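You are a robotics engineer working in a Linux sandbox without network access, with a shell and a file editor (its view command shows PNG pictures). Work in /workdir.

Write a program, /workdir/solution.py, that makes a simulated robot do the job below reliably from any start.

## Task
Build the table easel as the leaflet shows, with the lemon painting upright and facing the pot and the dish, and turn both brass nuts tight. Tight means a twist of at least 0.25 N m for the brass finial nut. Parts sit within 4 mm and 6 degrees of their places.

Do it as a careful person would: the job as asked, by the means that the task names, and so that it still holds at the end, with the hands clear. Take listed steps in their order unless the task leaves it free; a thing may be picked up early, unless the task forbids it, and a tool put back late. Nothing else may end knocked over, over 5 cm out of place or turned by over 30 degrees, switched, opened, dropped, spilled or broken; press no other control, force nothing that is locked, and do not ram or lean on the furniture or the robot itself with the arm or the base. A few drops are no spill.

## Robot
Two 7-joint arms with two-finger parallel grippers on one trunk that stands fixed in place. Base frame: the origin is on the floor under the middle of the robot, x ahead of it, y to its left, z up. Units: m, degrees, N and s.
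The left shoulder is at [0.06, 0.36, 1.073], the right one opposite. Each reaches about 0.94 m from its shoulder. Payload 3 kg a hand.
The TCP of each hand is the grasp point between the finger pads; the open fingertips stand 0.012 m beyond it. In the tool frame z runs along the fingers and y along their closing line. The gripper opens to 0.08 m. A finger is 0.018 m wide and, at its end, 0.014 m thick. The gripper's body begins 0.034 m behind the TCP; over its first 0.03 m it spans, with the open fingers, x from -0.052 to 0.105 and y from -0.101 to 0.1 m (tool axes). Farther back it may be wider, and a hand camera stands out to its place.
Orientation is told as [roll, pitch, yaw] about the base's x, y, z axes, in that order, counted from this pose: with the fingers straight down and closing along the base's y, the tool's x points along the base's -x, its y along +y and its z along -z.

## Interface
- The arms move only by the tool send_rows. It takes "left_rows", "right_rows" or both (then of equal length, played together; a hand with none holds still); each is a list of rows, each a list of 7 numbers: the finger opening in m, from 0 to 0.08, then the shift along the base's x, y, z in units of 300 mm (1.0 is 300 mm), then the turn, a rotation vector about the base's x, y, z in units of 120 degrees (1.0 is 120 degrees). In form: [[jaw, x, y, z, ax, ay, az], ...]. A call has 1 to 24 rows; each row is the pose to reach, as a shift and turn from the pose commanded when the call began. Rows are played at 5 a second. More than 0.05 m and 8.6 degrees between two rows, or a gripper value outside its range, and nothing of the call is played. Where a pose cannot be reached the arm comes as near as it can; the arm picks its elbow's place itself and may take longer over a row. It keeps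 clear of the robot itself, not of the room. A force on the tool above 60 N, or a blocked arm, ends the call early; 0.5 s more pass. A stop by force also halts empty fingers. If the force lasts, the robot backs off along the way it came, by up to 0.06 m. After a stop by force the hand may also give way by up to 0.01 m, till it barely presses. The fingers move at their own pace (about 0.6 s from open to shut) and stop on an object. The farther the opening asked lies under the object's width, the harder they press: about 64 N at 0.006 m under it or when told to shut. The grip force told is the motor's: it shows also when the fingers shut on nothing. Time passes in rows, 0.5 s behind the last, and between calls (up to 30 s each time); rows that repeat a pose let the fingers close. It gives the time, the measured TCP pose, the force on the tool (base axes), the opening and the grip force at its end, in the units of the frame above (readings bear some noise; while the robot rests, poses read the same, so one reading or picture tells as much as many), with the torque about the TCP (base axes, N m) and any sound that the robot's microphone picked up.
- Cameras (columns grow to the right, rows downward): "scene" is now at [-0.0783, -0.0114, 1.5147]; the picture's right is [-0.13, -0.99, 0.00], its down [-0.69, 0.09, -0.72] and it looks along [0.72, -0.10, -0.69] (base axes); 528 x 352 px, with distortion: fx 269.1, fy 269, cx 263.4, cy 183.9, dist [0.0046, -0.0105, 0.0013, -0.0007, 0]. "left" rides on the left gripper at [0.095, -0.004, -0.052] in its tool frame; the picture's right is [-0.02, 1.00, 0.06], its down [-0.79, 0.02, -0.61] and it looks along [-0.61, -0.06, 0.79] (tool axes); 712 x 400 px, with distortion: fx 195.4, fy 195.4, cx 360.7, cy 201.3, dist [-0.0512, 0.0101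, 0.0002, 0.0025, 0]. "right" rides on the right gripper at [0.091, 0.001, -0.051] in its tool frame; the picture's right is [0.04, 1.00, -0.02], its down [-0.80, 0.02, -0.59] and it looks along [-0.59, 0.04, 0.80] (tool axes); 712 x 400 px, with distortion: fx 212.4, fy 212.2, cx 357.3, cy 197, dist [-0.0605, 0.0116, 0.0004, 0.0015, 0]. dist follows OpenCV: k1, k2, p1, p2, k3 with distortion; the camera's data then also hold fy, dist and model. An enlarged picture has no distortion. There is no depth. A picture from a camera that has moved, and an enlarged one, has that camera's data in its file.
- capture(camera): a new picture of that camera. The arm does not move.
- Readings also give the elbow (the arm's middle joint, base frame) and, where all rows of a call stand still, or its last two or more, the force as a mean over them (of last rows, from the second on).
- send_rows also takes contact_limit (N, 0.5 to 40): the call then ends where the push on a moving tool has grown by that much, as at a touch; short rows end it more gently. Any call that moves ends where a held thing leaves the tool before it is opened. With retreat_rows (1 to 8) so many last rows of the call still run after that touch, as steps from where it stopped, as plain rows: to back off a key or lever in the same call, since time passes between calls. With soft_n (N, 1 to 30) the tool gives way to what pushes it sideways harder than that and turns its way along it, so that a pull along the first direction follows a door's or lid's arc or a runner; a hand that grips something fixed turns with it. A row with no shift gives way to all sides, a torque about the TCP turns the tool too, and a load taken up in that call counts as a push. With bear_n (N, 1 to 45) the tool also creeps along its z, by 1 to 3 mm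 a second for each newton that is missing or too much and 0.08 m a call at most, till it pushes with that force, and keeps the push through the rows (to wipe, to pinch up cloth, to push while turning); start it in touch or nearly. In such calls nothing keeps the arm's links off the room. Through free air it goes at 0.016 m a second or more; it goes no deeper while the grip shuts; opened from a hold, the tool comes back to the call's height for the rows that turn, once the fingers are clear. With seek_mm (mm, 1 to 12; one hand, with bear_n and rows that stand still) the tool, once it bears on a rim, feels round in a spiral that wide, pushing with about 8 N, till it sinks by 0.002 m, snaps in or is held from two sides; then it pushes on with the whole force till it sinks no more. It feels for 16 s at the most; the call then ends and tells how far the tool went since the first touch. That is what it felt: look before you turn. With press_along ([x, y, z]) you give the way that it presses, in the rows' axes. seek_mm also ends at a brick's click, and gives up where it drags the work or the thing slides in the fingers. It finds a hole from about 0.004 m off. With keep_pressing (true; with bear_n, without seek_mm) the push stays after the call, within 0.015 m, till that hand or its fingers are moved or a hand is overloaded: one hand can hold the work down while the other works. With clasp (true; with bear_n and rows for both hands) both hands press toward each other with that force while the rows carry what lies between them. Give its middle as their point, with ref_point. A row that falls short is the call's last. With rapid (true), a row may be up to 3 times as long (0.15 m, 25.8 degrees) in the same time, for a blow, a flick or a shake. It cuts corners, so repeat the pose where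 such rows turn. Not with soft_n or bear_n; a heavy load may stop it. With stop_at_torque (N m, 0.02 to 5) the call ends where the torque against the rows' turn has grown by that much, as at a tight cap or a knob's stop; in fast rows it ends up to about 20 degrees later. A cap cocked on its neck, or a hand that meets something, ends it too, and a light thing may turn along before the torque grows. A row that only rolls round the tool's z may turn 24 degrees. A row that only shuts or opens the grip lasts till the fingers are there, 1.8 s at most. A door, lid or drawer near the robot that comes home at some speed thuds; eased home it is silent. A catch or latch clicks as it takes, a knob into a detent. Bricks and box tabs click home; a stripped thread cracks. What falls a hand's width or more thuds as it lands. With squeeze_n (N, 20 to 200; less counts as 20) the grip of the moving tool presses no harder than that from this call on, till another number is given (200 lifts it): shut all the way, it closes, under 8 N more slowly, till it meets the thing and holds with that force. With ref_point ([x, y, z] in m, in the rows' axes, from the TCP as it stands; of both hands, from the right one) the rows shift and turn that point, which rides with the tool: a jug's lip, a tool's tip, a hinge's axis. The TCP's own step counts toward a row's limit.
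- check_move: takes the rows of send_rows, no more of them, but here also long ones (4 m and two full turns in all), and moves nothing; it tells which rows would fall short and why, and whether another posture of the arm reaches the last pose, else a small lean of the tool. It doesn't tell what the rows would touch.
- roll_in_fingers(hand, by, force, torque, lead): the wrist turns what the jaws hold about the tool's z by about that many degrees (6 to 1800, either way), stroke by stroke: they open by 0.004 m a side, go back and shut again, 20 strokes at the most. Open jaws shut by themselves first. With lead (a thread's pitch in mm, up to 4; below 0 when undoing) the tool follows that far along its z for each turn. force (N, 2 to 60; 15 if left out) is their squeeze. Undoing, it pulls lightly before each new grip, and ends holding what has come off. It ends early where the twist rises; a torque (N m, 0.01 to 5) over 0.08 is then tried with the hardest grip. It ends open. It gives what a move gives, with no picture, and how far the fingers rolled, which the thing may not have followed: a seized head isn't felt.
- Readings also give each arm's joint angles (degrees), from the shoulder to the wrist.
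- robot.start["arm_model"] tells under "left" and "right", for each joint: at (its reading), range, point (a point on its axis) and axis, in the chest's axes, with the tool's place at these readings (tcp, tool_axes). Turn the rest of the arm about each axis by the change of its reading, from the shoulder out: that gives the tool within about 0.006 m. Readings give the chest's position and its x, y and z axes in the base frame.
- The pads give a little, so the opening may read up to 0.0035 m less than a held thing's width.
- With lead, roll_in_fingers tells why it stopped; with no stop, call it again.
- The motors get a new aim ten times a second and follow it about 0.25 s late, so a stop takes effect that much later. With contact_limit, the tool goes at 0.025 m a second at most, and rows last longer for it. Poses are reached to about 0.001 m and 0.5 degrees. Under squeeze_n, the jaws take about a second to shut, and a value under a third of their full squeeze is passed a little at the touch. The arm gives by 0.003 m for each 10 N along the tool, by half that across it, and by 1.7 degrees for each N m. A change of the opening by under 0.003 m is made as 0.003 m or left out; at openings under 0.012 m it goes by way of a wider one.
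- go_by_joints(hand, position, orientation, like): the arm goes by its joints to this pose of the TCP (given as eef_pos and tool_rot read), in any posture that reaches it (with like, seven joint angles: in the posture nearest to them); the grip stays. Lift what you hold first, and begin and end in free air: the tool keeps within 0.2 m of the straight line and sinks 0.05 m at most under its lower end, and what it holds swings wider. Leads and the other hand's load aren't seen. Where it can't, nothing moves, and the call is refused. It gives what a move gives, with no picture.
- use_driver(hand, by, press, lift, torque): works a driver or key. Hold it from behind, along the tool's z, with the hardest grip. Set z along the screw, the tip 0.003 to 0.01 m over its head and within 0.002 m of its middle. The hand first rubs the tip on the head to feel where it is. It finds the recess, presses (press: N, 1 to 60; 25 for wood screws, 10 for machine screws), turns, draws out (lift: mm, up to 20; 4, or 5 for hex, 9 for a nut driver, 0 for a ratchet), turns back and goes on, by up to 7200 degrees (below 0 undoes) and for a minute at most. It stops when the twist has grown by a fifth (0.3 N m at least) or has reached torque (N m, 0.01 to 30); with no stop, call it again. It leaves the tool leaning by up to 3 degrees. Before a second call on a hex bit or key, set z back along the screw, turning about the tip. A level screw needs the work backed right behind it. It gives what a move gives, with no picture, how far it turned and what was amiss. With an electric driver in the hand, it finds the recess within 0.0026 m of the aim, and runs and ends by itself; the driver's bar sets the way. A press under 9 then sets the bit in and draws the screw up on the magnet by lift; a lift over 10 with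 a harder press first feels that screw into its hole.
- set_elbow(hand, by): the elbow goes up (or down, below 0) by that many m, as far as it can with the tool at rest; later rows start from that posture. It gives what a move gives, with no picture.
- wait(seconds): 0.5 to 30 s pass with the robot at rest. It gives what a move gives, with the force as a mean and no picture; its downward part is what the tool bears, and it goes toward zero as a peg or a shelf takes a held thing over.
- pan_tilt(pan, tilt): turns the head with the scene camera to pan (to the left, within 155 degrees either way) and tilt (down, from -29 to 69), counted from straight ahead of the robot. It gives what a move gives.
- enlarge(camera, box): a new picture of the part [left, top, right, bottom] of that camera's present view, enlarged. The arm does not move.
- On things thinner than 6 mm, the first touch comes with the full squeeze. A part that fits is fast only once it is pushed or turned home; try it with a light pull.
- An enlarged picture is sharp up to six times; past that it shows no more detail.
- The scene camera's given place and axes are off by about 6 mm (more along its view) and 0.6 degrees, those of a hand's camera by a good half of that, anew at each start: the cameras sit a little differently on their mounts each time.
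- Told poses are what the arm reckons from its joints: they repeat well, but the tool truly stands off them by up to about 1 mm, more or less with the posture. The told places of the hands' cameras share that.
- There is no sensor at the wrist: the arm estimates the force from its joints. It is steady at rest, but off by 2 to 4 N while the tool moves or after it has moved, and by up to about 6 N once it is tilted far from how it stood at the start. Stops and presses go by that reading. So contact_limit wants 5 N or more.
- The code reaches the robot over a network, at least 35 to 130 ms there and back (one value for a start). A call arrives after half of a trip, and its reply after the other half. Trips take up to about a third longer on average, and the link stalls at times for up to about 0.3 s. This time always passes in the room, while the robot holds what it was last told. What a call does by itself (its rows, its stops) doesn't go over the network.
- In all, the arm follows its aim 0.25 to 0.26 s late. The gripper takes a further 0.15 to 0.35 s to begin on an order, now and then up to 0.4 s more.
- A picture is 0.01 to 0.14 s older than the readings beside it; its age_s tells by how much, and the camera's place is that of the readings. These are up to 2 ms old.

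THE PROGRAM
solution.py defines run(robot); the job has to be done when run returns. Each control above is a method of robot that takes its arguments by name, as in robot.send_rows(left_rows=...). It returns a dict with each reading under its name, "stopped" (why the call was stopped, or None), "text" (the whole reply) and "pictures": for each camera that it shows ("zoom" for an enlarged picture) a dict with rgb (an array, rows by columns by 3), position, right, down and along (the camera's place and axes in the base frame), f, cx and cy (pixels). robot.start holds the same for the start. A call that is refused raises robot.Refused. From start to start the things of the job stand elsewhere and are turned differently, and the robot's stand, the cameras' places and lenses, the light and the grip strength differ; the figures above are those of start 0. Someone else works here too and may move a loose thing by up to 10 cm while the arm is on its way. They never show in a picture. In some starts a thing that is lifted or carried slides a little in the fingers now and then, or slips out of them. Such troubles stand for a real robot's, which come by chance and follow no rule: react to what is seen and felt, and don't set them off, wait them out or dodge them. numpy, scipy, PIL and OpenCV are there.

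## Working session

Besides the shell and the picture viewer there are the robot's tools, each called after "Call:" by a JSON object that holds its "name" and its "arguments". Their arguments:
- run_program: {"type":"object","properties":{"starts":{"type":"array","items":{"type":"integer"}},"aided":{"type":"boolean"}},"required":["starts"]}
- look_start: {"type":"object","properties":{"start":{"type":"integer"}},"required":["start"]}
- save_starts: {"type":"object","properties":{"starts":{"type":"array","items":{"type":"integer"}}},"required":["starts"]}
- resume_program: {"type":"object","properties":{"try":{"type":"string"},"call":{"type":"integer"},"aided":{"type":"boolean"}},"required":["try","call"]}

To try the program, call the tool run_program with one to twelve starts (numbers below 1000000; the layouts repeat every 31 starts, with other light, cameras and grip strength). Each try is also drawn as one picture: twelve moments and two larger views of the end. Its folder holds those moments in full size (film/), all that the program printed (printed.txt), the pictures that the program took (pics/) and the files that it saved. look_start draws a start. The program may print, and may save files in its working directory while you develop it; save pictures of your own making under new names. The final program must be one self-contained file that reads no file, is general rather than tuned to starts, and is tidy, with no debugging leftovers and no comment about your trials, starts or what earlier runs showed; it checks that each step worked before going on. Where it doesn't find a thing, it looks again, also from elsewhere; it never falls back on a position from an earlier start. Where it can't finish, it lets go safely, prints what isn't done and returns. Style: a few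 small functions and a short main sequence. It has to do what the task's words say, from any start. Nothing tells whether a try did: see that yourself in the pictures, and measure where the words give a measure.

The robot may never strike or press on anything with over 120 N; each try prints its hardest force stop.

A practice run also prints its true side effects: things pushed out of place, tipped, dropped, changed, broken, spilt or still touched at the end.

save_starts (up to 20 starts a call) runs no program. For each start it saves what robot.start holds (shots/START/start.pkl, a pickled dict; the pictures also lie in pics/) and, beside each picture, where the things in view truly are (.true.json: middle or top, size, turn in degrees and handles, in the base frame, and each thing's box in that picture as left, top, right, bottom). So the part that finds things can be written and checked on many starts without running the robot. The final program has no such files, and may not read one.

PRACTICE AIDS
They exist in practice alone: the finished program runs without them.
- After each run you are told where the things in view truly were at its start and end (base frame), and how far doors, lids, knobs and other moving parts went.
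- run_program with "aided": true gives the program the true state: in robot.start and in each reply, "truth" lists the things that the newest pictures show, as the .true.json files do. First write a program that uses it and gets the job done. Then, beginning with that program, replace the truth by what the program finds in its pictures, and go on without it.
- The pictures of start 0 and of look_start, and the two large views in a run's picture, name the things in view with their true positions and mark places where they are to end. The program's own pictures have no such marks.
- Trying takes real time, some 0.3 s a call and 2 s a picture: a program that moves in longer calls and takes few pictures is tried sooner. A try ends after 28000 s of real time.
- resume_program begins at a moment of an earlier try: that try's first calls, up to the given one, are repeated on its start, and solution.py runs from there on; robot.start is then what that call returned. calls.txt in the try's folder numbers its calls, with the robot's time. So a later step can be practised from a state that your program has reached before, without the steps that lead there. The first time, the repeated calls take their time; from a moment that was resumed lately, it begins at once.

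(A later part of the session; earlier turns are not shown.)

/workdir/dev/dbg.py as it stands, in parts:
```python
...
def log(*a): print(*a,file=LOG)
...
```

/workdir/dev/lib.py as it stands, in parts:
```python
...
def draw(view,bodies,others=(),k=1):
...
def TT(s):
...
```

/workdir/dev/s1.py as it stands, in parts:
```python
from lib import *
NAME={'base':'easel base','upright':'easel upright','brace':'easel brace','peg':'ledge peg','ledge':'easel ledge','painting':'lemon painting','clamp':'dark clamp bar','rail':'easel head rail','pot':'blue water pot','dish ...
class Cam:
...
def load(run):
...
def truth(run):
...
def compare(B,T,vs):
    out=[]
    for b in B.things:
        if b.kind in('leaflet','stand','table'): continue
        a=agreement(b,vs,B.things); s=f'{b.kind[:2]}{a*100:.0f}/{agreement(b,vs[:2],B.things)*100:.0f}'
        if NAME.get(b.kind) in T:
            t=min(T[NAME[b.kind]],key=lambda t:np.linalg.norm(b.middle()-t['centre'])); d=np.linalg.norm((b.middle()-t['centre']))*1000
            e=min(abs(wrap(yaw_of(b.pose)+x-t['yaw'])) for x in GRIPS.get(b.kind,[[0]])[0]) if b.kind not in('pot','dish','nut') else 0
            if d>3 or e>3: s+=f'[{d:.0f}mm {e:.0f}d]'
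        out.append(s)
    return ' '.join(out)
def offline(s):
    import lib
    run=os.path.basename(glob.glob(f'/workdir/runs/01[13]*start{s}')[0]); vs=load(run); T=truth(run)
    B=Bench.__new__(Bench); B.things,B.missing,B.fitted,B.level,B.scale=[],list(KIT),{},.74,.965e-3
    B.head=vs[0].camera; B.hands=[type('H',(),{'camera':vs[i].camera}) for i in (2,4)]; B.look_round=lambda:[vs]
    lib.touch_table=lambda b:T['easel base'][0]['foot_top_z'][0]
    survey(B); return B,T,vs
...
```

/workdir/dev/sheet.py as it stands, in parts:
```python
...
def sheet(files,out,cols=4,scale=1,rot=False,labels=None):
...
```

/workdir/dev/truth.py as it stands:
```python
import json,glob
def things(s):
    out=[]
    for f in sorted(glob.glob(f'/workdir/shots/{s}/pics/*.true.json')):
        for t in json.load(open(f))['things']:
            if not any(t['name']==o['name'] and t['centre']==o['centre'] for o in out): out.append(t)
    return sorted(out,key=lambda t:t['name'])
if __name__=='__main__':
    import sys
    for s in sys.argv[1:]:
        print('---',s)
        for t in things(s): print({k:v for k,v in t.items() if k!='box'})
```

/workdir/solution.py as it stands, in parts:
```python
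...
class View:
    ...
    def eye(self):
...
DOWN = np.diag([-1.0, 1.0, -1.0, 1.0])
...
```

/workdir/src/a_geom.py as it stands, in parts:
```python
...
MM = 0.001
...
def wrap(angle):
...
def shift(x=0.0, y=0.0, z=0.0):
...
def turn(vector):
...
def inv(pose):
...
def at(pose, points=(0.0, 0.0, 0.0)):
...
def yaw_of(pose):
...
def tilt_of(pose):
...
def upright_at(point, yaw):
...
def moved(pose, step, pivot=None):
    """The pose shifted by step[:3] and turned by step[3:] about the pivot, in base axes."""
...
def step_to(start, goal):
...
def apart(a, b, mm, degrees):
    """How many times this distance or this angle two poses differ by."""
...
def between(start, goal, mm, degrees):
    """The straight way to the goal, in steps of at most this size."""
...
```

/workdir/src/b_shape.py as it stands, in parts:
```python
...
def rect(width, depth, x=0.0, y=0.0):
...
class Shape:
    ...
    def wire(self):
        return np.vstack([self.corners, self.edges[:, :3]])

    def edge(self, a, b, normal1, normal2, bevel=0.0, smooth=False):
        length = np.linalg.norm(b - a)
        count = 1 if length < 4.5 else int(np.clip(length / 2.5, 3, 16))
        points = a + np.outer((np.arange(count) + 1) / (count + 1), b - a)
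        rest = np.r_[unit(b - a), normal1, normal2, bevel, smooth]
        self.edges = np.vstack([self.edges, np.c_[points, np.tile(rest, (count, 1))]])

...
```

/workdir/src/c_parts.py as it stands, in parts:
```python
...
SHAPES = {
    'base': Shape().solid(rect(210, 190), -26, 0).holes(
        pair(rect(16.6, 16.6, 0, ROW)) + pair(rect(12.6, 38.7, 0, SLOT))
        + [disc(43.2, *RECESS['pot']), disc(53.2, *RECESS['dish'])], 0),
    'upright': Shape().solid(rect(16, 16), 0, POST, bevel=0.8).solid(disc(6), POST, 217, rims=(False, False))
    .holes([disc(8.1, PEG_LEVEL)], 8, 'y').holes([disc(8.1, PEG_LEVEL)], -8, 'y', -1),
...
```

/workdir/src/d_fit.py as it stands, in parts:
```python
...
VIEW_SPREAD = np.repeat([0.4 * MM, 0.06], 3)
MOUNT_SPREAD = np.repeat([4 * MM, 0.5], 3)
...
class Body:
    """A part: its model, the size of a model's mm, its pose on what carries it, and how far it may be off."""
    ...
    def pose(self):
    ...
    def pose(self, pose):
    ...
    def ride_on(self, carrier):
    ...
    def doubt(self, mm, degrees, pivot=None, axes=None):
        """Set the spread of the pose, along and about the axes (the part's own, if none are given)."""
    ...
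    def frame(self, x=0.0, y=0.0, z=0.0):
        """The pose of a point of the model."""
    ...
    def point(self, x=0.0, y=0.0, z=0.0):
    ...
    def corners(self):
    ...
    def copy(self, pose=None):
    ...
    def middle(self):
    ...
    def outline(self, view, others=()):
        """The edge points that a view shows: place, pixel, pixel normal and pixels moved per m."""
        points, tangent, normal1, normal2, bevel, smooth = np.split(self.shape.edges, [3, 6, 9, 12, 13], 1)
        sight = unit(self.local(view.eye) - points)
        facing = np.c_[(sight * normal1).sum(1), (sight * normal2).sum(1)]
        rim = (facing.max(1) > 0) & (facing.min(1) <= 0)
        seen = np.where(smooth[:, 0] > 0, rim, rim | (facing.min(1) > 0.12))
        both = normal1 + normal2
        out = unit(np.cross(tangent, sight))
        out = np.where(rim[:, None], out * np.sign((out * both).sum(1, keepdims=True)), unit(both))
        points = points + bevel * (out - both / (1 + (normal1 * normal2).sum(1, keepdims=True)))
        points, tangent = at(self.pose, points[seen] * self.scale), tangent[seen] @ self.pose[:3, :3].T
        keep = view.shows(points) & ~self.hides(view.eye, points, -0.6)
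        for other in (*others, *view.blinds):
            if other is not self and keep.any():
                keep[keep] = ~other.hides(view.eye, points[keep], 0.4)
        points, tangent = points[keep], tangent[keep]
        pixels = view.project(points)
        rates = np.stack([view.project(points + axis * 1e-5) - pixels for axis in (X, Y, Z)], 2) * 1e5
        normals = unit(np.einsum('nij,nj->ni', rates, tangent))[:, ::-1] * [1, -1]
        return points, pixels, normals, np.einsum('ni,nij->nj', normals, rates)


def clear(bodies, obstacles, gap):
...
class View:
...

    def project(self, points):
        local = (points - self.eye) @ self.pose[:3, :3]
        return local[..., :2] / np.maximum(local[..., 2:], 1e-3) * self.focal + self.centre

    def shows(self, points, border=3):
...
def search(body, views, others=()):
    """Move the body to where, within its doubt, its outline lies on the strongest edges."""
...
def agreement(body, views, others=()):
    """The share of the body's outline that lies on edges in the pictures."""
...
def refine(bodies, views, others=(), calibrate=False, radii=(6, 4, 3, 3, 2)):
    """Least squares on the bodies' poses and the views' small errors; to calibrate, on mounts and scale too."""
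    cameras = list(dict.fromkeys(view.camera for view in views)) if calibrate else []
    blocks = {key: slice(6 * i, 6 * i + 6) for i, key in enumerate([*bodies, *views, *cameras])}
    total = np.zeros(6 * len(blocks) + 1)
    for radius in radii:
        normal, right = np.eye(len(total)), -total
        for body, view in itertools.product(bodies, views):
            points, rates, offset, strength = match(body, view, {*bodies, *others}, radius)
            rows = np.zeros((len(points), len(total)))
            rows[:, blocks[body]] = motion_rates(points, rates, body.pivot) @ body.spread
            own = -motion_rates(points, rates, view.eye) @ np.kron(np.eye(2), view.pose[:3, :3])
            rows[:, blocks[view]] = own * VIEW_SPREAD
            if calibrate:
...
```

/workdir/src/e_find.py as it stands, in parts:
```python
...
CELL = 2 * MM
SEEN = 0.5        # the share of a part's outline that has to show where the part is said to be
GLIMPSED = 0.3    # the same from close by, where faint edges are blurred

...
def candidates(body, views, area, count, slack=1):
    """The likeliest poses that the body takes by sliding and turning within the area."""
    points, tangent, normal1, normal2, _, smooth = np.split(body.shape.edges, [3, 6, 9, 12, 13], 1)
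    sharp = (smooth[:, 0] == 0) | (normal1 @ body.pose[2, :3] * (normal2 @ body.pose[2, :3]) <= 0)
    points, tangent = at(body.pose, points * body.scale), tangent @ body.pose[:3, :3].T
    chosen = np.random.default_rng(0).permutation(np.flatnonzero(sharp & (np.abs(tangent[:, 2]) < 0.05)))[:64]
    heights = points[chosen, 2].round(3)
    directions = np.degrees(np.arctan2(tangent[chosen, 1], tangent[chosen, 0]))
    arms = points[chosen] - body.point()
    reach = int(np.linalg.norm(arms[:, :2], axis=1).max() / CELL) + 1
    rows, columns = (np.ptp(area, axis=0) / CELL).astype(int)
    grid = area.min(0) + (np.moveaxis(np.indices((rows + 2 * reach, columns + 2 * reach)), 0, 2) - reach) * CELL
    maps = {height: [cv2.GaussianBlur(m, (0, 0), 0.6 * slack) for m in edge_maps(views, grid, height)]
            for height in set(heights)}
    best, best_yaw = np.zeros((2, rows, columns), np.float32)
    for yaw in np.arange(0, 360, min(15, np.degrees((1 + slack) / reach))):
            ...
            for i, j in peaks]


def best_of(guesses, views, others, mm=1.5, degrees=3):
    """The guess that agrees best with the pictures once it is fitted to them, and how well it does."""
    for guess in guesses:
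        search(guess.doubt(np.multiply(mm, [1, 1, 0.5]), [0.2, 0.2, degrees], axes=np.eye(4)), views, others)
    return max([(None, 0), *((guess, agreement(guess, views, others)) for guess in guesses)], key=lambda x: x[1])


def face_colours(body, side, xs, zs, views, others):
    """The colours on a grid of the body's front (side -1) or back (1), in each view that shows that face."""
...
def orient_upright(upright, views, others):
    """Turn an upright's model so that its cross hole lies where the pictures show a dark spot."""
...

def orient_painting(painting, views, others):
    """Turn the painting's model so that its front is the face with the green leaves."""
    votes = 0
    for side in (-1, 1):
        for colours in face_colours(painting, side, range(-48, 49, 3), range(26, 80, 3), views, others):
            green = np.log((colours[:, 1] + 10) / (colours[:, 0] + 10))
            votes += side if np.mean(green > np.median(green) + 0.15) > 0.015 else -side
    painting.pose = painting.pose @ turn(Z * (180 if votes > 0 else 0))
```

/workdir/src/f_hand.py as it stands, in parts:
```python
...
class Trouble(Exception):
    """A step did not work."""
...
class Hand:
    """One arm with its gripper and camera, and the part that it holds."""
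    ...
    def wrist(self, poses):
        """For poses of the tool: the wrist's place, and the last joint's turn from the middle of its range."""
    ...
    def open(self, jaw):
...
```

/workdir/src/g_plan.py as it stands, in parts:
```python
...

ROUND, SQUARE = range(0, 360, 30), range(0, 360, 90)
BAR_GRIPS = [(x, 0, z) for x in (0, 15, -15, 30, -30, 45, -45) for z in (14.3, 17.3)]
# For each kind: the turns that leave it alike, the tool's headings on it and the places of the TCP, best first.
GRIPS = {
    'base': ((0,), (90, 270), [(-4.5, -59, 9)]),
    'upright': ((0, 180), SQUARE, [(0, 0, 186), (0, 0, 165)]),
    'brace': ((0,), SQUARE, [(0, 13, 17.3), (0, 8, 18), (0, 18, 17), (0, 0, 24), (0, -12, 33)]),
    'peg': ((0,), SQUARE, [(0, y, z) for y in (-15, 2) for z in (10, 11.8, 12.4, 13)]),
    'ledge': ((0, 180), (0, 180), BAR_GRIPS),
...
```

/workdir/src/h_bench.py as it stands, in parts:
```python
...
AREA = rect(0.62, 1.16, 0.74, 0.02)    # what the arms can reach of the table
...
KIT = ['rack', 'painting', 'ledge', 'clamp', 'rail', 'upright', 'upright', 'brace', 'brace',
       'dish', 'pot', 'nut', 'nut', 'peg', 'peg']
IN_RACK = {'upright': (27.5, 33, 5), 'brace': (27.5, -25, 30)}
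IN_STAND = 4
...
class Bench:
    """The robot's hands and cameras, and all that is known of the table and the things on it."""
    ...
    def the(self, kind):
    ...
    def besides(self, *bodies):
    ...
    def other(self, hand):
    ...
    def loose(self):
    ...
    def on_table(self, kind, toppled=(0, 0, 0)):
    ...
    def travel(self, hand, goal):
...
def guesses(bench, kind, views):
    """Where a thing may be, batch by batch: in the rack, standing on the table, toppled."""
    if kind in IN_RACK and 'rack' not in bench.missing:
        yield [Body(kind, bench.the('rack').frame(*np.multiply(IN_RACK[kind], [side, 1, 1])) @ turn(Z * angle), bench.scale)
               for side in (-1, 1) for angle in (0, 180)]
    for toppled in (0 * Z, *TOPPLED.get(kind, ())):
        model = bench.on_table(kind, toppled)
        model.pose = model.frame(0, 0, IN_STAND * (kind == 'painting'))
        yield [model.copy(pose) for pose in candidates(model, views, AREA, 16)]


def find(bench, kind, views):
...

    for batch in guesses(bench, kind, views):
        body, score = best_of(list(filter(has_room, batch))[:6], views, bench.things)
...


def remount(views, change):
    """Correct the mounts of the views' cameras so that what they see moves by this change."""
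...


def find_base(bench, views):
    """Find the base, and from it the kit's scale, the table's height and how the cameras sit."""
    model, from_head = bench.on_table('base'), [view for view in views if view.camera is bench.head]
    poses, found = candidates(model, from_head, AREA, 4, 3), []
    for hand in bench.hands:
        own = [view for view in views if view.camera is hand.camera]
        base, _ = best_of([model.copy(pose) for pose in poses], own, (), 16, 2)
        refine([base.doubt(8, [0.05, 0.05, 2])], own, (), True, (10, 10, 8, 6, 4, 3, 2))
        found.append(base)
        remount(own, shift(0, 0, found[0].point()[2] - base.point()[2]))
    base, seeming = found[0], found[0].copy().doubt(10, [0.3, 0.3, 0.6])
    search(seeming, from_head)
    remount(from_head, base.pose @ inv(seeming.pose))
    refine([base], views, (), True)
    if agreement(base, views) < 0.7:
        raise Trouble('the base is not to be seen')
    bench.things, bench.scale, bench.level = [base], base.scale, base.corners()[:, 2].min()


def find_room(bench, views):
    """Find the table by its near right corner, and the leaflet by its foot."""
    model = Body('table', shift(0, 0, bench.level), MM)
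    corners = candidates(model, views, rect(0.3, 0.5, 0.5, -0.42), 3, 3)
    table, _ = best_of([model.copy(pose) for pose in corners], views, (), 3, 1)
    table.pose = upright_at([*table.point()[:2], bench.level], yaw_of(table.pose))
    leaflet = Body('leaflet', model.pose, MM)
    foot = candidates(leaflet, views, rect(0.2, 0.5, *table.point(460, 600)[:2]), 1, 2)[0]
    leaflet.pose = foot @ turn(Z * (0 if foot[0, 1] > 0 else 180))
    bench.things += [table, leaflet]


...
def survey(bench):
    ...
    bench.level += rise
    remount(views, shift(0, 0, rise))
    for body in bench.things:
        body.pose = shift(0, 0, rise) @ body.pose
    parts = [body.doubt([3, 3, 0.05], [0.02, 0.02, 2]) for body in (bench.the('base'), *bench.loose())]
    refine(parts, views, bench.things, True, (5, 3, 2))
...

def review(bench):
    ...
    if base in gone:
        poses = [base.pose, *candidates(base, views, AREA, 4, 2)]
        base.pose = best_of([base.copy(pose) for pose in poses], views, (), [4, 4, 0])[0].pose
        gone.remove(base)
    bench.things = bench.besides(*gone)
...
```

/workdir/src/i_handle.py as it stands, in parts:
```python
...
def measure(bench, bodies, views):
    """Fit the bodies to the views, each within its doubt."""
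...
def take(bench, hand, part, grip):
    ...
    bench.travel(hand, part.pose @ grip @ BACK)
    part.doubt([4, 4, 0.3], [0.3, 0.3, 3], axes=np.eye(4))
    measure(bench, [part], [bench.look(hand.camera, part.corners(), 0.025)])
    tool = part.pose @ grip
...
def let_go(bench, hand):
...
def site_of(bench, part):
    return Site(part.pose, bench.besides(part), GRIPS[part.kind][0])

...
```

```bash
cd /workdir/dev && cat > s2.py <<'EOF'
from s1 import *
for s in sys.argv[1:]:
    run=os.path.basename(glob.glob(f'/workdir/runs/01[13]*start{s}')[0]); views=load(run); T=truth(run); t=T['easel base'][0]
    B=Bench.__new__(Bench); B.things,B.missing,B.fitted,B.level,B.scale=[],list(KIT),{},.74,.965e-3
    def rep(tag,b,vs): print(s,tag,((b.middle()-t['centre'])*1000).round(),round(wrap(yaw_of(b.pose)-t['yaw']),1),round(b.scale*210/t['size'][0],3),np.array([agreement(b,[v]) for v in vs]))
    from_head=views[:2]
    model = B.on_table('base'); poses=candidates(model, from_head, AREA, 4, 3)
    for c in poses[:2]: rep('cand',model.copy(c),from_head)
    for n in ('left','right'):
        own=[v for v in views if v.camera.name==n]
        base, _ = best_of([model.copy(pose) for pose in poses], own, (), 16, 2); rep('best',base,own)
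        refine([base.doubt(8, [0.05, 0.05, 2])], own, (), True, (10, 10, 8, 6, 4, 3, 2)); rep('ref',base,own); print(step_to(np.eye(4),own[0].camera.mount)*[1e3,1e3,1e3,1,1,1])
EOF
python s2.py 96 108 111
```

```text
96 cand [18. 15. -4.] 0.6 1.039 [0.9  0.95]
96 cand [36.  1. -4.] -91.1 1.039 [0.35 0.48]
96 best [ 13.  -4. -17.] 0.4 1.039 [0.94 0.94 0.44 0.47]
96 ref [ 13.  -6. -20.] 0.3 1.032 [0.96 0.96 0.48 0.47]
[-1.08  0.98  0.1   0.18  0.03  0.05]
96 best [  8.  15. -24.] 0.1 1.039 [0.95 0.94 0.49 0.52]
96 ref [  8.  16. -25.] 0.5 1.036 [0.96 0.95 0.51 0.55]
[ 1.81 -0.64 -0.51 -0.05 -0.11 -0.21]
108 cand [-13.   8.   8.] -0.6 0.984 [0.98 0.95]
108 cand [ 3. 20.  8.] 91.1 0.984 [0.5  0.37]
108 best [-10.  -1.   5.] -0.0 0.984 [0.91 0.89 0.34 0.27]
108 ref [-9. -5.  4.] -0.1 0.996 [0.93 0.94 0.44 0.34]
[-2.6  -0.24  0.19 -0.11 -0.    0.13]
108 best [ 2. -8. 18.] -0.1 0.984 [0.46 0.46 0.91 0.84]
108 ref [ 2. -9. 16.] 0.1 0.988 [0.48 0.52 0.95 0.92]
[-0.45  0.35 -0.34  0.24  0.04  0.11]
111 cand [  0. -10.  10.] 1.1 1.003 [0.86 0.86]
111 cand [270.  38.  10.] -101.2 1.003 [0.49 0.5 ]
111 best [ -2.   3. -10.] 0.9 1.003 [0.78 0.76 0.47 0.37]
111 ref [-0.  2. -4.] 0.8 1.003 [0.92 0.89 0.9  0.91]
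[ 0.24 -0.86  1.32 -0.48 -0.41 -0.17]
111 best [  7.  -3. -15.] 0.6 1.003 [0.94 0.93 0.37 0.43]
111 ref [  9.  -3. -11.] 0.2 1.009 [0.98 0.98 0.48 0.48]
[-2.35  0.9   1.27 -0.15  0.23  0.37]
```

```bash
cd /workdir && cat > dev/ed.py <<'EOF'
def sub(f,a,b,n=1):
    f='/workdir/'+f; s=open(f).read(); assert a in s,(f,a); open(f,'w').write(s.replace(a,b,n))
def cut(f,a,b,new):
    f='/workdir/'+f; s=open(f).read(); i=s.index(a); j=s.index(b,i+1) if b else len(s); open(f,'w').write(s[:i]+new+s[j:])
EOF
cd dev; python - <<'EOF'
from ed import *
f='src/h_bench.py'
cut(f,'def remount(','def find_room(','''def find_base(bench, views):
    """Find the base in each view, and from that the kit's scale, the table's height and how the cameras sit."""
    model, from_head = bench.on_table('base'), [view for view in views if view.camera is bench.head]
    base, _ = best_of([model.copy(pose) for pose in candidates(model, from_head, AREA, 4, 3)], from_head, (), 5, 2)
    for view in views:
        seeming = base.copy().doubt(16, [0.3, 0.3, 1])
        search(seeming, [view])
        view.pose = base.pose @ inv(seeming.pose) @ view.pose
    refine([base.doubt(30, [0, 0, 2])], [view for view in views if agreement(base, [view]) > 0.7], (), True)
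    for view in views:
        view.pose = view.told @ view.camera.mount
    if agreement(base, views) < 0.7:
        raise Trouble('the base is not to be seen')
    bench.things, bench.scale, bench.level = [base], base.scale, base.corners()[:, 2].min()


''')
sub(f,'''    remount(views, shift(0, 0, rise))
    for body in bench.things:
        body.pose = shift(0, 0, rise) @ body.pose
    parts = [body.doubt([3, 3, 0.05], [0.02, 0.02, 2]) for''','''    for each in (*views, *bench.things):
        each.pose = shift(0, 0, rise) @ each.pose
    parts = [body.doubt([3, 3, body.kind != 'base'], [0, 0, 2]) for''')
sub('src/e_find.py',"[0.2, 0.2, degrees]","[0, 0, degrees]")
sub('src/d_fit.py',"    total = np.zeros(6 * len(blocks) + 1)\n","""    total = np.concatenate([np.zeros(6 * len(bodies)), *(view.error() / VIEW_SPREAD for view in views),
                            *(step_to(np.eye(4), camera.mount) / MOUNT_SPREAD for camera in cameras), [0]])
""")
sub('src/d_fit.py',"    def project(self","""    def error(self):
        return step_to(np.eye(4), inv(self.told @ self.camera.mount) @ self.pose)

    def project(self""")
EOF
export OMP_NUM_THREADS=1 OPENBLAS_NUM_THREADS=1; python s1.py 93 94 95 96 97 98 99 100 101 102 103 > /tmp/a.txt 2>&1 & python s1.py 104 105 106 107 108 109 110 111 112 113 114 > /tmp/b.txt 2>&1; wait; cat /tmp/a.txt /tmp/b.txt
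```

```text
93 19 1.002 ba94/94 ra93/95 pa90/90 le97/98 cl92/92 ra94/94 up63/59 up62/59[1mm 4d] br86/86 br83/83 di94/97 po78/82 nu95/99 nu95/100 pe83/81 pe82/88 []
94 19 0.997 ba95/97 ra92/89 pa94/100 le95/94 cl94/91 ra94/94 up69/64 up66/56 br87/87 br85/83 di93/91 po76/73 nu92/99 nu86/87[3mm 0d] pe81/81 pe83/78[3mm 1d] []
95 18 1.001 ba94/98 ra91/94 pa95/93 le95/93 cl92/94 ra93/93 up68/63 up67/63 br84/96 br82/91 di79/87 po76/72 nu91/89 nu88/89 pe79/79 pe76/76 []
96 16 1.005 ba96/97 ra91/89 pa91/99 le96/94 cl95/97 ra97/98 up66/51 up68/50 br89/91 br85/86 di86/93 po71/69 nu95/96 nu95/96 pe83/75 pe78/78 []
97 13 1.003 ba96/95 ra93/94 pa92/93 le97/95 cl94/90 ra96/93 up75/67 up74/61 br88/99 br87/96 di89/89 po83/75 nu95/94 nu93/92 pe85/77 pe85/83 []
98 14 1.001 ba96/97 ra95/100 pa96/96 le97/96 cl95/95 ra95/91 up74/73 up71/61 br88/99 br87/94 di90/93 po77/79 nu97/94 nu94/94 pe83/82 pe85/81 []
99 13 1.005 ba96/98 ra94/97 pa97/96 le98/97 cl94/93 ra92/95 up73/69 up73/70 br89/97 br87/84 di81/80 po77/77 nu96/98 nu96/99 pe86/79 pe84/86 []
100 12 1.007 ba94/94 ra93/95 pa95/96 le95/95 cl92/92 ra94/89 up68/59 up65/60 br85/98 br83/95 di86/91 po79/78 nu94/94 nu94/91 pe82/83 pe79/75 []
101 12 1.004 ba96/96 ra91/98 pa92/98 le97/94 cl93/90 ra96/94 up72/67 up77/85 br83/97 br81/92 di91/89 po80/71 nu96/97 nu95/99 pe85/86 pe83/83 []
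102 13 0.993 ba96/95 ra94/98 pa94/99 le98/97 cl94/91 ra95/94 up69/66 up68/63 br84/81 br85/99 di87/73 po77/76 nu96/97 nu96/95 pe85/80 pe80/74 []
103 13 0.999 ba96/98 ra91/97 pa90/94 le97/98 cl94/97 ra95/91 up66/58 up66/65 br82/89 br79/93 di91/93 po68/79 nu95/94 nu94/99 pe83/84 pe81/87 []
104 19 0.998 ba95/96 ra96/95 pa97/96 le96/90 cl96/94 ra95/90 up67/57 up72/91 br89/98 br85/84 di90/91 po81/70 nu95/96 nu96/93 pe85/76 pe85/83 []
105 20 1.002 ba95/96 ra92/94 pa97/94 le97/96 cl95/95 ra95/94 up71/81 up68/63 br82/100 br80/99 di94/94 po74/72 nu93/89 nu96/95 pe84/81 pe82/83 []
106 19 1.007 ba95/97 ra95/95 pa96/92 le95/96 cl93/93 ra97/100 up68/79 up60/53 br88/97 br86/92 di93/92 po73/75 nu94/97 nu93/99 pe83/82 pe80/79 []
107 17 0.999 ba96/94 ra96/98 pa98/94 le97/94 cl96/96 ra98/100 up74/67 up67/52 br88/94 br88/95 di90/82 po82/85 nu96/99 nu92/90 pe91/82 pe85/83 []
108 14 1.008 ba94/96 ra88/95 pa91/97 le97/97 cl94/94 ra94/93 up69/62 up67/58 br85/92 br81/99 di94/93 po78/82 nu95/96 nu95/99 pe84/86 ['peg']
109 14 1.004 ba94/94 ra94/94 pa96/93 le96/96 cl90/89 ra95/99 up80/72 up65/57 br88/90 br87/88 di83/87 po78/75 nu91/81 nu96/99 pe86/83 pe84/75 []
110 13 0.999 ba96/97 ra91/96 pa95/92 le96/93 cl91/90 ra95/100 up68/60 up63/55 br89/86 br89/86 di91/85 po78/76 nu93/94 nu90/86 pe83/85 pe83/80 []
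111 13 1.0 ba94/96 ra90/97 pa96/95 le96/96 cl93/94 ra96/93 up70/55 up65/55 br82/95 br83/86 di90/95 po72/82 nu95/99 nu96/97 pe82/86 pe76/79 []
112 13 1.002 ba95/95 ra92/94 pa97/96[2mm 180d] le95/93 cl95/92 ra95/98 up62/56 up61/57 br79/95 br80/98 di88/93 po72/75 nu92/92 nu92/92 pe80/79 pe73/72 []
113 14 0.999 ba96/97 ra92/98 pa98/97 le97/98 cl98/98 ra98/100 up69/53 up69/67[2mm 5d] br86/76 br84/83 di92/86 po73/67 nu96/100 nu95/100 pe80/84 pe79/78 []
114 13 1.0 ba94/97 ra92/95 pa96/93 le96/95 cl91/91 ra94/100 up66/61 up66/64 br85/96 br84/96 di93/92 po78/75 nu93/96 nu94/96 pe83/79 pe80/84 []
```

```bash
cd /workdir/dev && cat > s3.py <<'EOF'
from s1 import *
B,T,vs=offline('112'); ims=[]
def crop(v,b,k=3,dr=True):
    im=draw(v,[b] if dr else [],B.things,k)
    if v.camera.name!='scene': im=im[::-1,::-1]
    p=v.project(b.corners())*k; lo=np.maximum(p.min(0)-20,0).astype(int); hi=(p.max(0)+20).astype(int)
    return im[lo[1]:hi[1],lo[0]:hi[0]]
p=B.the('painting'); u=B.the('upright')
for v in vs:
    if v.shows(p.corners()).all():
        ims.append(crop(v,p,2,False))
        for side in (-1,1):
            for c in face_colours(p,side,range(-48,49,3),range(26,80,3),[v],B.besides(p)):
                g=np.log((c[:,1]+10)/(c[:,0]+10)); print(side,np.percentile(g-np.median(g),[1,5,95,97,99]),np.log(c+10).std(0),np.log((c[:,2]+10)/(c[:,0]+10)).std())
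for v in vs:
    if v.shows(u.corners()).all(): ims.append(crop(v,u,2))
sheet(ims[:8],'s.png',4)
EOF
python s3.py
```

```text
1 [-0.31 -0.22  0.09  0.12  0.16] [0.13 0.15 0.69] 0.64106625
1 [-0.3  -0.21  0.07  0.09  0.15] [0.13 0.15 0.63] 0.5801833
1 [-0.33 -0.23  0.09  0.13  0.19] [0.13 0.15 0.71] 0.65620524
```

View /workdir/dev/s.png

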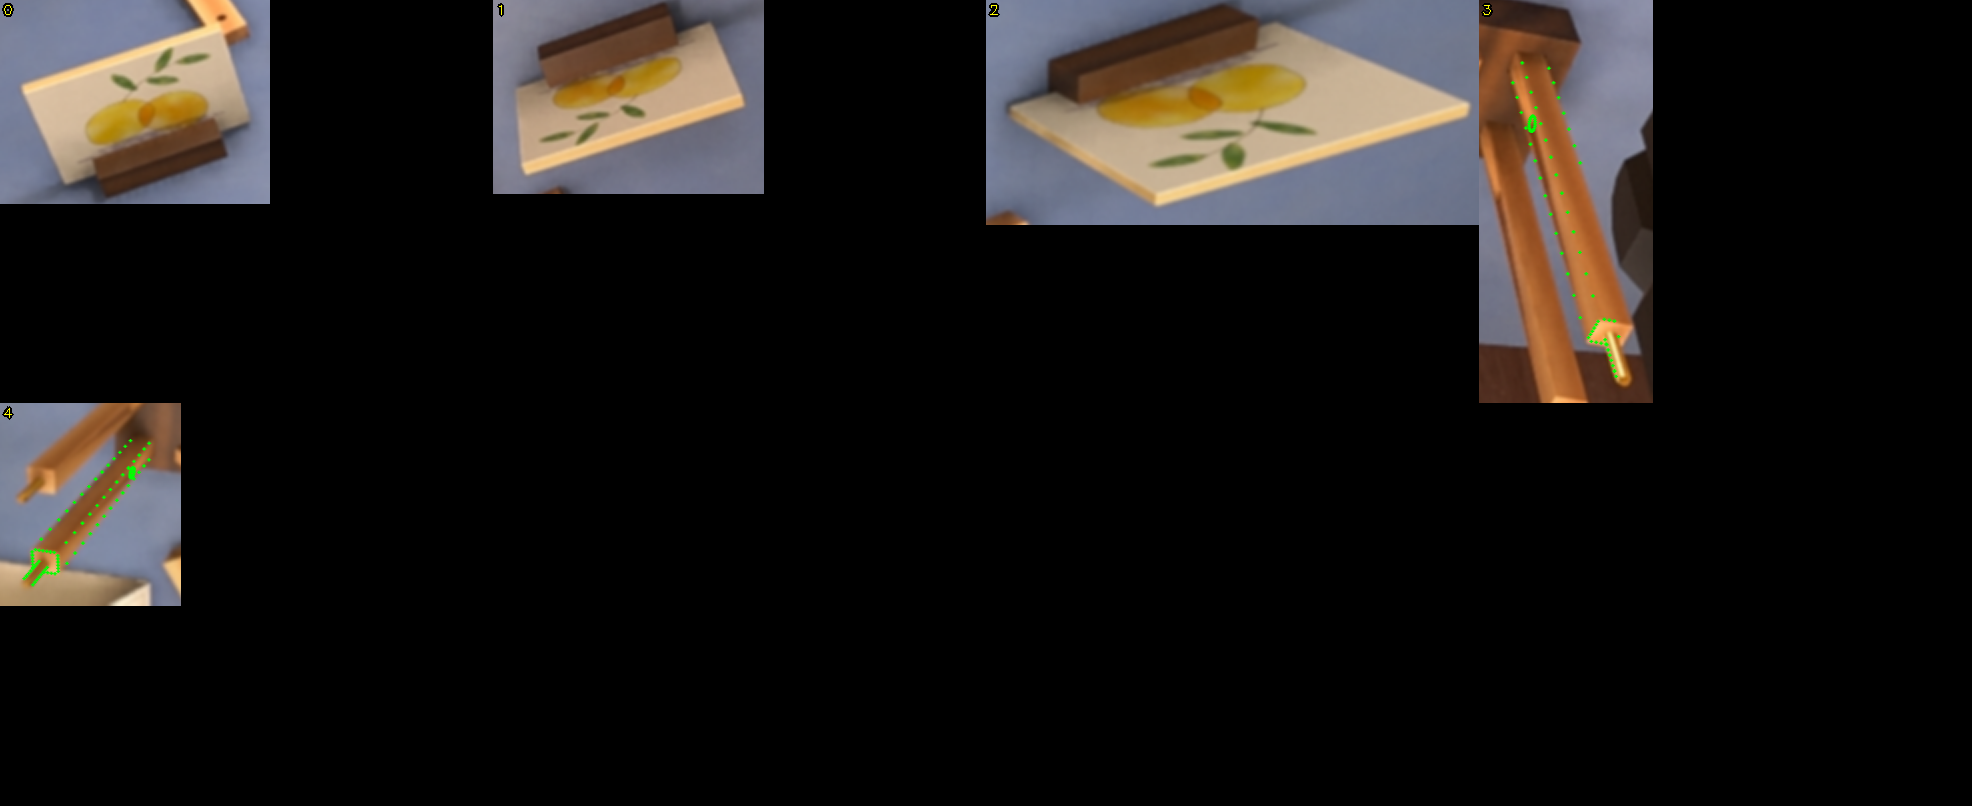

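```bash
cd /workdir/dev; python - <<'EOF'
from ed import *
cut('src/e_find.py','def orient_painting(',None,'''def orient_painting(painting, views, others):
    """Turn the painting's model so that its front is the face with the lemons, not the plain one."""
    votes = sum(side if np.log((colours[:, 2] + 10) / (colours[:, 0] + 10)).std() > 0.22 else -side for side in (-1, 1)
                for colours in face_colours(painting, side, range(-48, 49, 3), range(26, 80, 3), views, others))
    painting.pose = painting.pose @ turn(Z * (180 if votes > 0 else 0))


''')
sub('src/b_shape.py',"int(np.clip(length / 2.5, 3, 16))","int(np.clip(length / 2, 3, 40))")
sub('src/b_shape.py',"self.edges[:, :3]])","self.edges[::2, :3]])")
sub('src/d_fit.py',"""        points, tangent = points[keep], tangent[keep]
""","""        _, spaced = np.unique(view.project(points[keep]) // 4 @ [1, 1000], return_index=True)
        points, tangent = points[keep][spaced], tangent[keep][spaced]
""")
sub('src/h_bench.py',"AREA, 16)","AREA, 60)")
sub('src/h_bench.py',"""    parts = [body.doubt([3, 3, body.kind != 'base'], [0, 0, 2]) for body in (bench.the('base'), *bench.loose())]""",
"""    parts = [bench.the('base').doubt([3, 3, 0], [0, 0, 2]), *(standing(body, 3) for body in bench.loose())]""")
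sub('src/e_find.py',"""def best_of(guesses, views, others, mm=1.5, degrees=3):""",'''def standing(body, mm, degrees=3):
    """Doubt the pose of a thing that stands on something level; an upright may lean a little."""
    lean = 0.5 * (body.kind == 'upright')
    return body.doubt(np.multiply(mm, [1, 1, 0.3]), [lean, lean, degrees], axes=np.eye(4))


def best_of(guesses, views, others, mm=1.5, degrees=3):''')
sub('src/e_find.py',"guess.doubt(np.multiply(mm, [1, 1, 0.5]), [0, 0, degrees], axes=np.eye(4))","standing(guess, mm, degrees)")
sub('src/i_handle.py',"""    part.doubt([4, 4, 0.3], [0.3, 0.3, 3], axes=np.eye(4))
    measure(bench, [part], [""","""    measure(bench, [standing(part, [4, 4, 0])], [""")
EOF
export OMP_NUM_THREADS=1 OPENBLAS_NUM_THREADS=1; python s1.py 93 96 103 > /tmp/a.txt 2>&1 & python s1.py 108 112 113 > /tmp/b.txt 2>&1; wait; cat /tmp/a.txt /tmp/b.txt
```

```text
93 26 1.003 ba95/95 ra77/82 pa92/92 le99/99 cl96/95 ra96/96 up72/30[317mm 67d] di92/98 po73/74 nu98/85 nu92/90 pe84/89 pe85/90 ['upright', 'brace', 'brace']
96 25 1.005 ba97/96 ra80/78 pa97/100 le97/98 cl96/95 ra98/98 up62/65[296mm 76d] up57/20[496mm 77d] di87/94 po72/78 nu96/70 nu94/75 pe86/82 pe80/79 ['brace', 'brace']
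Traceback (most recent call last):
  File "/workdir/dev/s1.py", line 39, in <module>
    t0=time.time(); B,T,vs=offline(s)
                           ~~~~~~~^^^
  File "/workdir/dev/s1.py", line 36, in offline
    survey(B); return B,T,vs
    ~~~~~~^^^
  File "/workdir/src/h_bench.py", line 167, in survey
    find_base(bench, views)
    ~~~~~~~~~^^^^^^^^^^^^^^
  File "/workdir/src/h_bench.py", line 118, in find_base
    raise Trouble('the base is not to be seen')
lib.Trouble: the base is not to be seen
108 28 1.009 ba96/98 ra80/84 pa93/95 le98/98 cl95/96 ra94/96 up63/86[425mm 62d] di93/95 po77/80 nu96/100 nu95/100 pe86/85 pe65/45 ['upright', 'brace', 'brace']
112 14 1.003 ba96/97 ra92/93 pa98/94 le98/95 cl96/92 ra96/95 up79/89 up78/89 br78/84 br77/76 di88/94 po68/68 nu94/97 nu93/90 pe73/68 pe79/84 []
113 22 0.999 ba97/98 ra85/93 pa97/95 le98/98 cl98/99 ra98/100 up77/69[5mm 89d] up68/82[325mm 84d] br45/0[515mm 93d] di85/93 po69/68 nu99/95 nu96/100 pe85/88 pe77/84 ['brace']
```

```bash
cd /workdir/dev; python - <<'EOF'
from ed import *
cut('src/e_find.py',"    best, best_yaw = np.zeros","def standing(",'''    found, period = [], 360 // len(ALIKE.get(body.kind, [0])) if tilt_of(body.pose) < 10 else 360
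    for first in range(0, period, 90):
        best, best_yaw = np.zeros((2, rows, columns), np.float32)
        for yaw in np.arange(first, min(first + 90, period), min(15, np.degrees((1 + slack) / reach))):
            cells = np.rint(at(turn(Z * yaw), arms)[:, :2] / CELL).astype(int) + reach
            score = sum(maps[height][round((direction + yaw) / 15) % 12][i:i + rows, j:j + columns]
                        for height, direction, (i, j) in zip(heights, directions, cells))
            best_yaw[score > best], best = yaw, np.maximum(best, score)
        peaks = np.argwhere((best == cv2.dilate(best, np.ones((7, 7)))) & (best > 0))
        found += [(-best[i, j], *grid[i + reach, j + reach] - body.point()[:2], best_yaw[i, j]) for i, j in peaks]
    return [body.copy(moved(body.pose, np.array([x, y, 0, 0, 0, yaw]))) for _, x, y, yaw in sorted(found)[:count]]


''')
sub('src/e_find.py','"""The likeliest poses that the body takes by sliding and turning within the area."""','"""Copies of the body in the likeliest poses that it takes by sliding and turning within the area."""')
sub('src/e_find.py',"< 0.05)))[:64]","< 0.05)))[:90]")
f='src/h_bench.py'
sub(f,"[model.copy(pose) for pose in candidates(model, views, AREA, 60)]","candidates(model, views, AREA, 150)")
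sub(f,"[model.copy(pose) for pose in candidates(model, from_head, AREA, 4, 3)], from_head, (), 5, 2)","candidates(model, from_head, AREA, 8, 3), from_head, (), [12, 12, 40], 2)")
sub(f,"""    corners = candidates(model, views, rect(0.3, 0.5, 0.5, -0.42), 3, 3)
    table, _ = best_of([model.copy(pose) for pose in corners], views, (), 3, 1)""","""    table, _ = best_of(candidates(model, views, rect(0.3, 0.5, 0.5, -0.42), 3, 3), views, (), [3, 3, 0], 1)""")
sub(f,"    table.pose = upright_at([*table.point()[:2], bench.level], yaw_of(table.pose))\n","")
cut(f,"    leaflet = Body('leaflet'","    bench.things += [table","""    leaflet = candidates(Body('leaflet', model.pose, MM), views, rect(0.2, 0.5, *table.point(460, 600)[:2]), 1, 2)[0]
    leaflet.pose = leaflet.pose @ turn(Z * (0 if leaflet.pose[0, 1] > 0 else 180))
""")
cut(f,"        poses = [base.pose, *cand","        gone.remove","""        base.pose = best_of([base.copy(), *candidates(base, views, AREA, 8, 2)], views, (), [4, 4, 0])[0].pose
""")
cut(f,"        yield [Body(kind, bench.the('rack')","    for toppled in","""        seats = [bench.the('rack').frame(*np.multiply(IN_RACK[kind], [x, y, 1])) for x in (-1, 1) for y in (-1, 1)]
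        yield [Body(kind, seat @ turn(Z * angle), bench.scale) for seat in seats for angle in (0, 180)]
""")
cut(f,"    for batch in guesses","def find_base","""    body, score = None, 0
    for batch in guesses(bench, kind, views):
        best = best_of(list(itertools.islice(filter(has_room, batch), 8)), views, bench.things)
        body, score = max((body, score), best, key=lambda each: each[1])
        if score > SURE:
            break
    if score > SEEN:
        if kind == 'upright':
            orient_upright(body, views, bench.things)
        if kind == 'painting':
            bench.things = [thing for thing in bench.things if thing.kind != 'stand']
            orient_painting(body, views, bench.things)
            bench.things.append(Body('stand', body.frame(0, 0, -IN_STAND), bench.scale))
        bench.things.append(body)
        bench.missing.remove(kind)


""")
sub('src/e_find.py',"GLIMPSED =","SURE = 0.7        # the share that ends a search\nGLIMPSED =")
f='src/g_plan.py'
cut(f,"ROUND, SQUARE =","BACK =","""BAR_GRIPS = (0, 180), [(x, 0, z) for x in (0, 15, -15, 30, -30, 45, -45) for z in (14.3, 17.3)]
# For each kind: the tool's headings on it and the places of the TCP, best first.
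GRIPS = {
    'base': ((90, 270), [(-4.5, -59, 9)]),
    'upright': (SQUARE, [(0, 0, 186), (0, 0, 165)]),
    'brace': (SQUARE, [(0, 13, 17.3), (0, 8, 18), (0, 18, 17), (0, 0, 24), (0, -12, 33)]),
    'peg': (SQUARE, [(0, y, z) for y in (-15, 2) for z in (10, 11.8, 12.4, 13)]),
    'ledge': BAR_GRIPS, 'clamp': BAR_GRIPS, 'rail': BAR_GRIPS,
    'painting': ((0, 180), [(x, 0, 85) for x in (0, 15, -15)]),
    'nut': (ROUND, [(0, 0, 14.3), (0, 0, 17.3)]),
    'pot': (ROUND, [(0, 0, 34)]),
    'dish': (ROUND, [(0, 0, 20), (0, 0, 23)]),
}
""")
open('/workdir/src/c_parts.py','a').write('XX')
cut('src/c_parts.py',"}\n\n\nXX",None,"""}
ROUND, SQUARE = range(0, 360, 30), range(0, 360, 90)
# The turns that leave a thing as it was.
ALIKE = {**dict.fromkeys(SHAPES, (0,)), **dict.fromkeys(('nut', 'pot', 'dish'), ROUND),
         **dict.fromkeys(('upright', 'ledge', 'clamp', 'rail', 'rack', 'stand'), (0, 180))}


""")
sub('src/e_find.py',"ALIKE.get(body.kind, [0])","ALIKE[body.kind]")
sub('src/i_handle.py',"GRIPS[part.kind][0]","ALIKE[part.kind]",9)
sub('dev/s1.py',"GRIPS.get(b.kind,[[0]])[0]","ALIKE[b.kind]")
EOF
export OMP_NUM_THREADS=1 OPENBLAS_NUM_THREADS=1; python s1.py 93 96 103 > /tmp/a.txt 2>&1 & python s1.py 108 112 113 > /tmp/b.txt 2>&1; wait; cat /tmp/a.txt /tmp/b.txt
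```

```text
93 14 1.003 ba95/94 ra91/91 pa92/92 le99/99 cl96/95 ra96/96 up89/92[1mm 6d] up80/79[1mm 6d] br83/78 br79/79 di93/99 po74/74 nu96/85 nu93/90 pe83/89 pe86/87 []
96 14 1.005 ba97/96 ra94/91 pa97/100 le97/97 cl96/95 ra97/97 up86/67 up84/64 br89/89 br84/78 di90/94 po70/79 nu94/80 nu94/70 pe86/82 pe79/76 []
103 14 1.0 ba97/98 ra91/91 pa93/96 le98/98 cl95/93 ra97/95 up85/84 up80/85 br79/91 br78/80 di93/93 po65/78 nu93/95 nu96/85 pe83/79 pe81/78 []
108 16 1.009 ba96/98 ra94/93 pa93/95 le98/100 cl95/94 ra94/97 up80/81 up78/76 br84/94 br81/93 di89/88 po72/76 nu97/100 nu94/90 pe84/84 pe78/45 []
112 17 1.001 ba96/94 ra96/95 pa98/93 le98/93 cl96/96 ra92/95 up82/86 up77/83 br77/75 br77/80 di88/94 po64/64 nu83/91 nu84/84 pe80/74 pe82/88 []
113 16 0.999 ba97/98 ra93/96 pa97/95 le98/99 cl98/99 ra99/100 up83/69 up83/84[2mm 4d] br85/83 br85/77 di91/91 po68/72 nu98/95 nu97/100 pe85/88 pe77/81 []
```

```bash
cd /workdir/dev; cat > dry.py <<'EOF'
import lib
from lib import *
from s1 import NAME
class R0:
    def __init__(s,st): s.start=st
    def capture(s,camera): return s.start
    def pan_tilt(s,**k): pass
OUT=[]; ROWS=[0]
def play(h,poses,**k):
    p0=h.aim
    for p in poses:
        assert apart(p0,p,50,8.6)<1,(step_to(p0,p)); p0=p
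        w,t=h.wrist(p)
        if np.linalg.norm(w-h.shoulder)>.715 or abs(t)>164: OUT.append('!reach'); break
    ROWS[0]+=len(poses)+3; h.pose=h.aim=poses[-1]
    if not h.part: h.width=h.jaw
Hand.play=play
def feel(h,goal,newtons=7):
    if h.part:
        low=h.part.copy(goal@inv(h.grip)).corners()[:,2].min()-B.level
        if low<0: h.play(between(h.aim,shift(0,0,-low)@goal,2,2)); return True
    h.play(between(h.aim,goal,2,2)); return False
Hand.feel=feel
def shut_on(h,part,width):
    h.jaw=0;h.width=width;h.part=part;part.ride_on(h); g=h.grip
    OUT.append(f"{h.name[0].upper()}{part.kind[:2]}{tilt_of(g@DOWN):.0f}")
Hand.shut_on=shut_on
Bench.look=lambda *a:None
lib.measure=lambda *a:None
def review(b):
    for h in b.hands: h.jaw=.08; b.travel(h,h.home)
lib.review=review
lib.screw_tight=lambda b,h,j:lib.let_go(b,h)
def world(s):
    T=TT(s); sc=T['easel base'][0]['size'][0]/210; z=T['easel base'][0]['centre'][2]-13*sc; B=[Body('table',shift(.5,-.48,z),MM)]
    for k,n in NAME.items():
        for t in T.get(n,[]):
            b=Body(k,upright_at(t['centre'],t['yaw']),sc); b.pose=b.frame(*-b.shape.middle); b.pose[2,3]=z+sc*{'base':26,'upright':5,'brace':30,'peg':4,'painting':4}.get(k,0); B.append(b)
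    U=[b for b in B if b.kind=='upright']; d=U[0].point()-U[1].point(); d*=-np.sign(d[1]); p=(U[0].point()+U[1].point())/2; p[2]=z
    B.append(Body('rack',upright_at(p,np.degrees(np.arctan2(d[1],d[0])))@shift(0,-33*sc),sc))
    B.append(Body('stand',[b for b in B if b.kind=='painting'][0].frame(0,0,-4),sc))
    B[0].pose[1,3]=min(-.33,min(b.point()[1] for b in B[1:])-.075); B[0].pose[0,3]=min(.55,min(b.point()[0] for b in B[1:])-.045)
    B.append(Body('leaflet',B[0].frame(430,600)@turn(-Z*90),MM))
    return B,sc,z
def survey(b):
    global B; B=b; b.things,b.scale,b.level=world(S)
lib.survey=survey
po=lib.post_observer
def post(b,h,j,d):
    po(b,h,j,d); o=b.other(h)
    if apart(o.aim,o.home,1,1)<1: OUT.append('(noobs)')
lib.post_observer=post
def attempt(b,step,*a):
    try:
        if step is not survey: review(b)
        step(b,*a)
        if step is lib.slide_base: p=b.the('base').pose; OUT.append(f'[{p[0,3]:.2f} {p[1,3]:.2f} {yaw_of(p):.0f}]')
    except Trouble as e: OUT.append(f'FAIL {step.__name__} {a if step is fit else ""} {e}'); raise StopIteration
lib.attempt=attempt
st=pickle.load(open(f'/workdir/shots/0/start.pkl','rb'))
if __name__=='__main__':
  for S in map(int,sys.argv[1:]):
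    OUT.clear(); ROWS[0]=0; t0=time.time()
    try: lib.run(R0(st))
    except StopIteration: pass
    print(S,f'{time.time()-t0:.0f}s {ROWS[0]/5:.0f}',*OUT,flush=True)
EOF
export OMP_NUM_THREADS=1 OPENBLAS_NUM_THREADS=1; timeout 500 python dry.py 0 1 2 > /tmp/a.txt 2>&1 & timeout 500 python dry.py 21 10 12 > /tmp/b.txt 2>&1; wait; cat /tmp/a.txt /tmp/b.txt
```

```text
Traceback (most recent call last):
  File "/workdir/dev/dry.py", line 64, in <module>
    try: lib.run(R0(st))
         ~~~~~~~^^^^^^^^
  File "/workdir/src/k_main.py", line 47, in run
    attempt(bench, slide_base, WORK)
    ~~~~~~~^^^^^^^^^^^^^^^^^^^^^^^^^
  File "/workdir/dev/dry.py", line 56, in attempt
    step(b,*a)
    ~~~~^^^^^^
  File "/workdir/src/i_handle.py", line 103, in slide_base
    put_aside(bench, body, body.point(), lane)
    ~~~~~~~~~^^^^^^^^^^^^^^^^^^^^^^^^^^^^^^^^^
  File "/workdir/src/i_handle.py", line 67, in put_aside
    model, source, grips = bench.on_table(part.kind), site_of(bench, part), grips_of(part)
                                                                            ~~~~~~~~^^^^^^
  File "/workdir/src/g_plan.py", line 23, in grips_of
    _, headings, places = GRIPS[part.kind]
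    ^^^^^^^^^^^^^^^^^^^
ValueError: not enough values to unpack (expected 3, got 2)
Traceback (most recent call last):
  File "/workdir/dev/dry.py", line 64, in <module>
    try: lib.run(R0(st))
         ~~~~~~~^^^^^^^^
  File "/workdir/src/k_main.py", line 47, in run
    attempt(bench, slide_base, WORK)
    ~~~~~~~^^^^^^^^^^^^^^^^^^^^^^^^^
  File "/workdir/dev/dry.py", line 56, in attempt
    step(b,*a)
    ~~~~^^^^^^
  File "/workdir/src/i_handle.py", line 105, in slide_base
    hold = best_hold(bench.hands, base, grips_of(base), site_of(bench, base), Site(path[-1], around))
                                        ~~~~~~~~^^^^^^
  File "/workdir/src/g_plan.py", line 23, in grips_of
    _, headings, places = GRIPS[part.kind]
    ^^^^^^^^^^^^^^^^^^^
ValueError: not enough values to unpack (expected 3, got 2)
```

```bash
cd /workdir/dev; sed -i 's/_, headings, places = GRIPS/headings, places = GRIPS/' ../src/g_plan.py
cat > par.sh <<'EOF'
#!/bin/bash
# par.sh script args... : split args over two processes
export OMP_NUM_THREADS=1 OPENBLAS_NUM_THREADS=1; s=$1; shift; A=(); B=(); i=0
for x in "$@"; do if ((i++%2)); then B+=($x); else A+=($x); fi; done
timeout 560 python $s ${A[@]} > /tmp/a.txt 2>&1 & timeout 560 python $s ${B[@]} > /tmp/b.txt 2>&1; wait; cat /tmp/a.txt /tmp/b.txt | grep -v '^ *[~^]*$'
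EOF
chmod +x par.sh; ./par.sh dry.py 0 21 1 10 2 12
```

```text
0 5s 172 Rpe0 Rba0 [0.62 -0.02 -103] Rup15 Rup20 Rbr0 Lbr15 FAIL fit ('brace', -1) the left hand has no clear way
1 2s 128 Rnu0 Lba0 [0.62 -0.02 -103] Rup0 Rup5 FAIL fit ('brace', -1) no hand can take the brace as it lies
2 2s 131 Rpe0 Lba0 [0.62 -0.02 -103] Rup20 Rup25 FAIL fit ('brace', -1) no hand can take the brace as it lies
21 2s 102 Lba0 [0.62 -0.02 -103] Rup5 Rup10 FAIL fit ('brace', -1) no hand can take the brace as it lies
10 3s 174 Rnu0 Lba0 [0.62 -0.02 -103] Rpo5 Rbr40 Rup30 Rup40 FAIL fit ('brace', -1) no hand can take the brace as it lies
12 2s 152 Rpe0 Rpe0 Lba5 [0.62 -0.00 -103] Rup10 Rup15 FAIL fit ('brace', -1) no hand can take the brace as it lies
```

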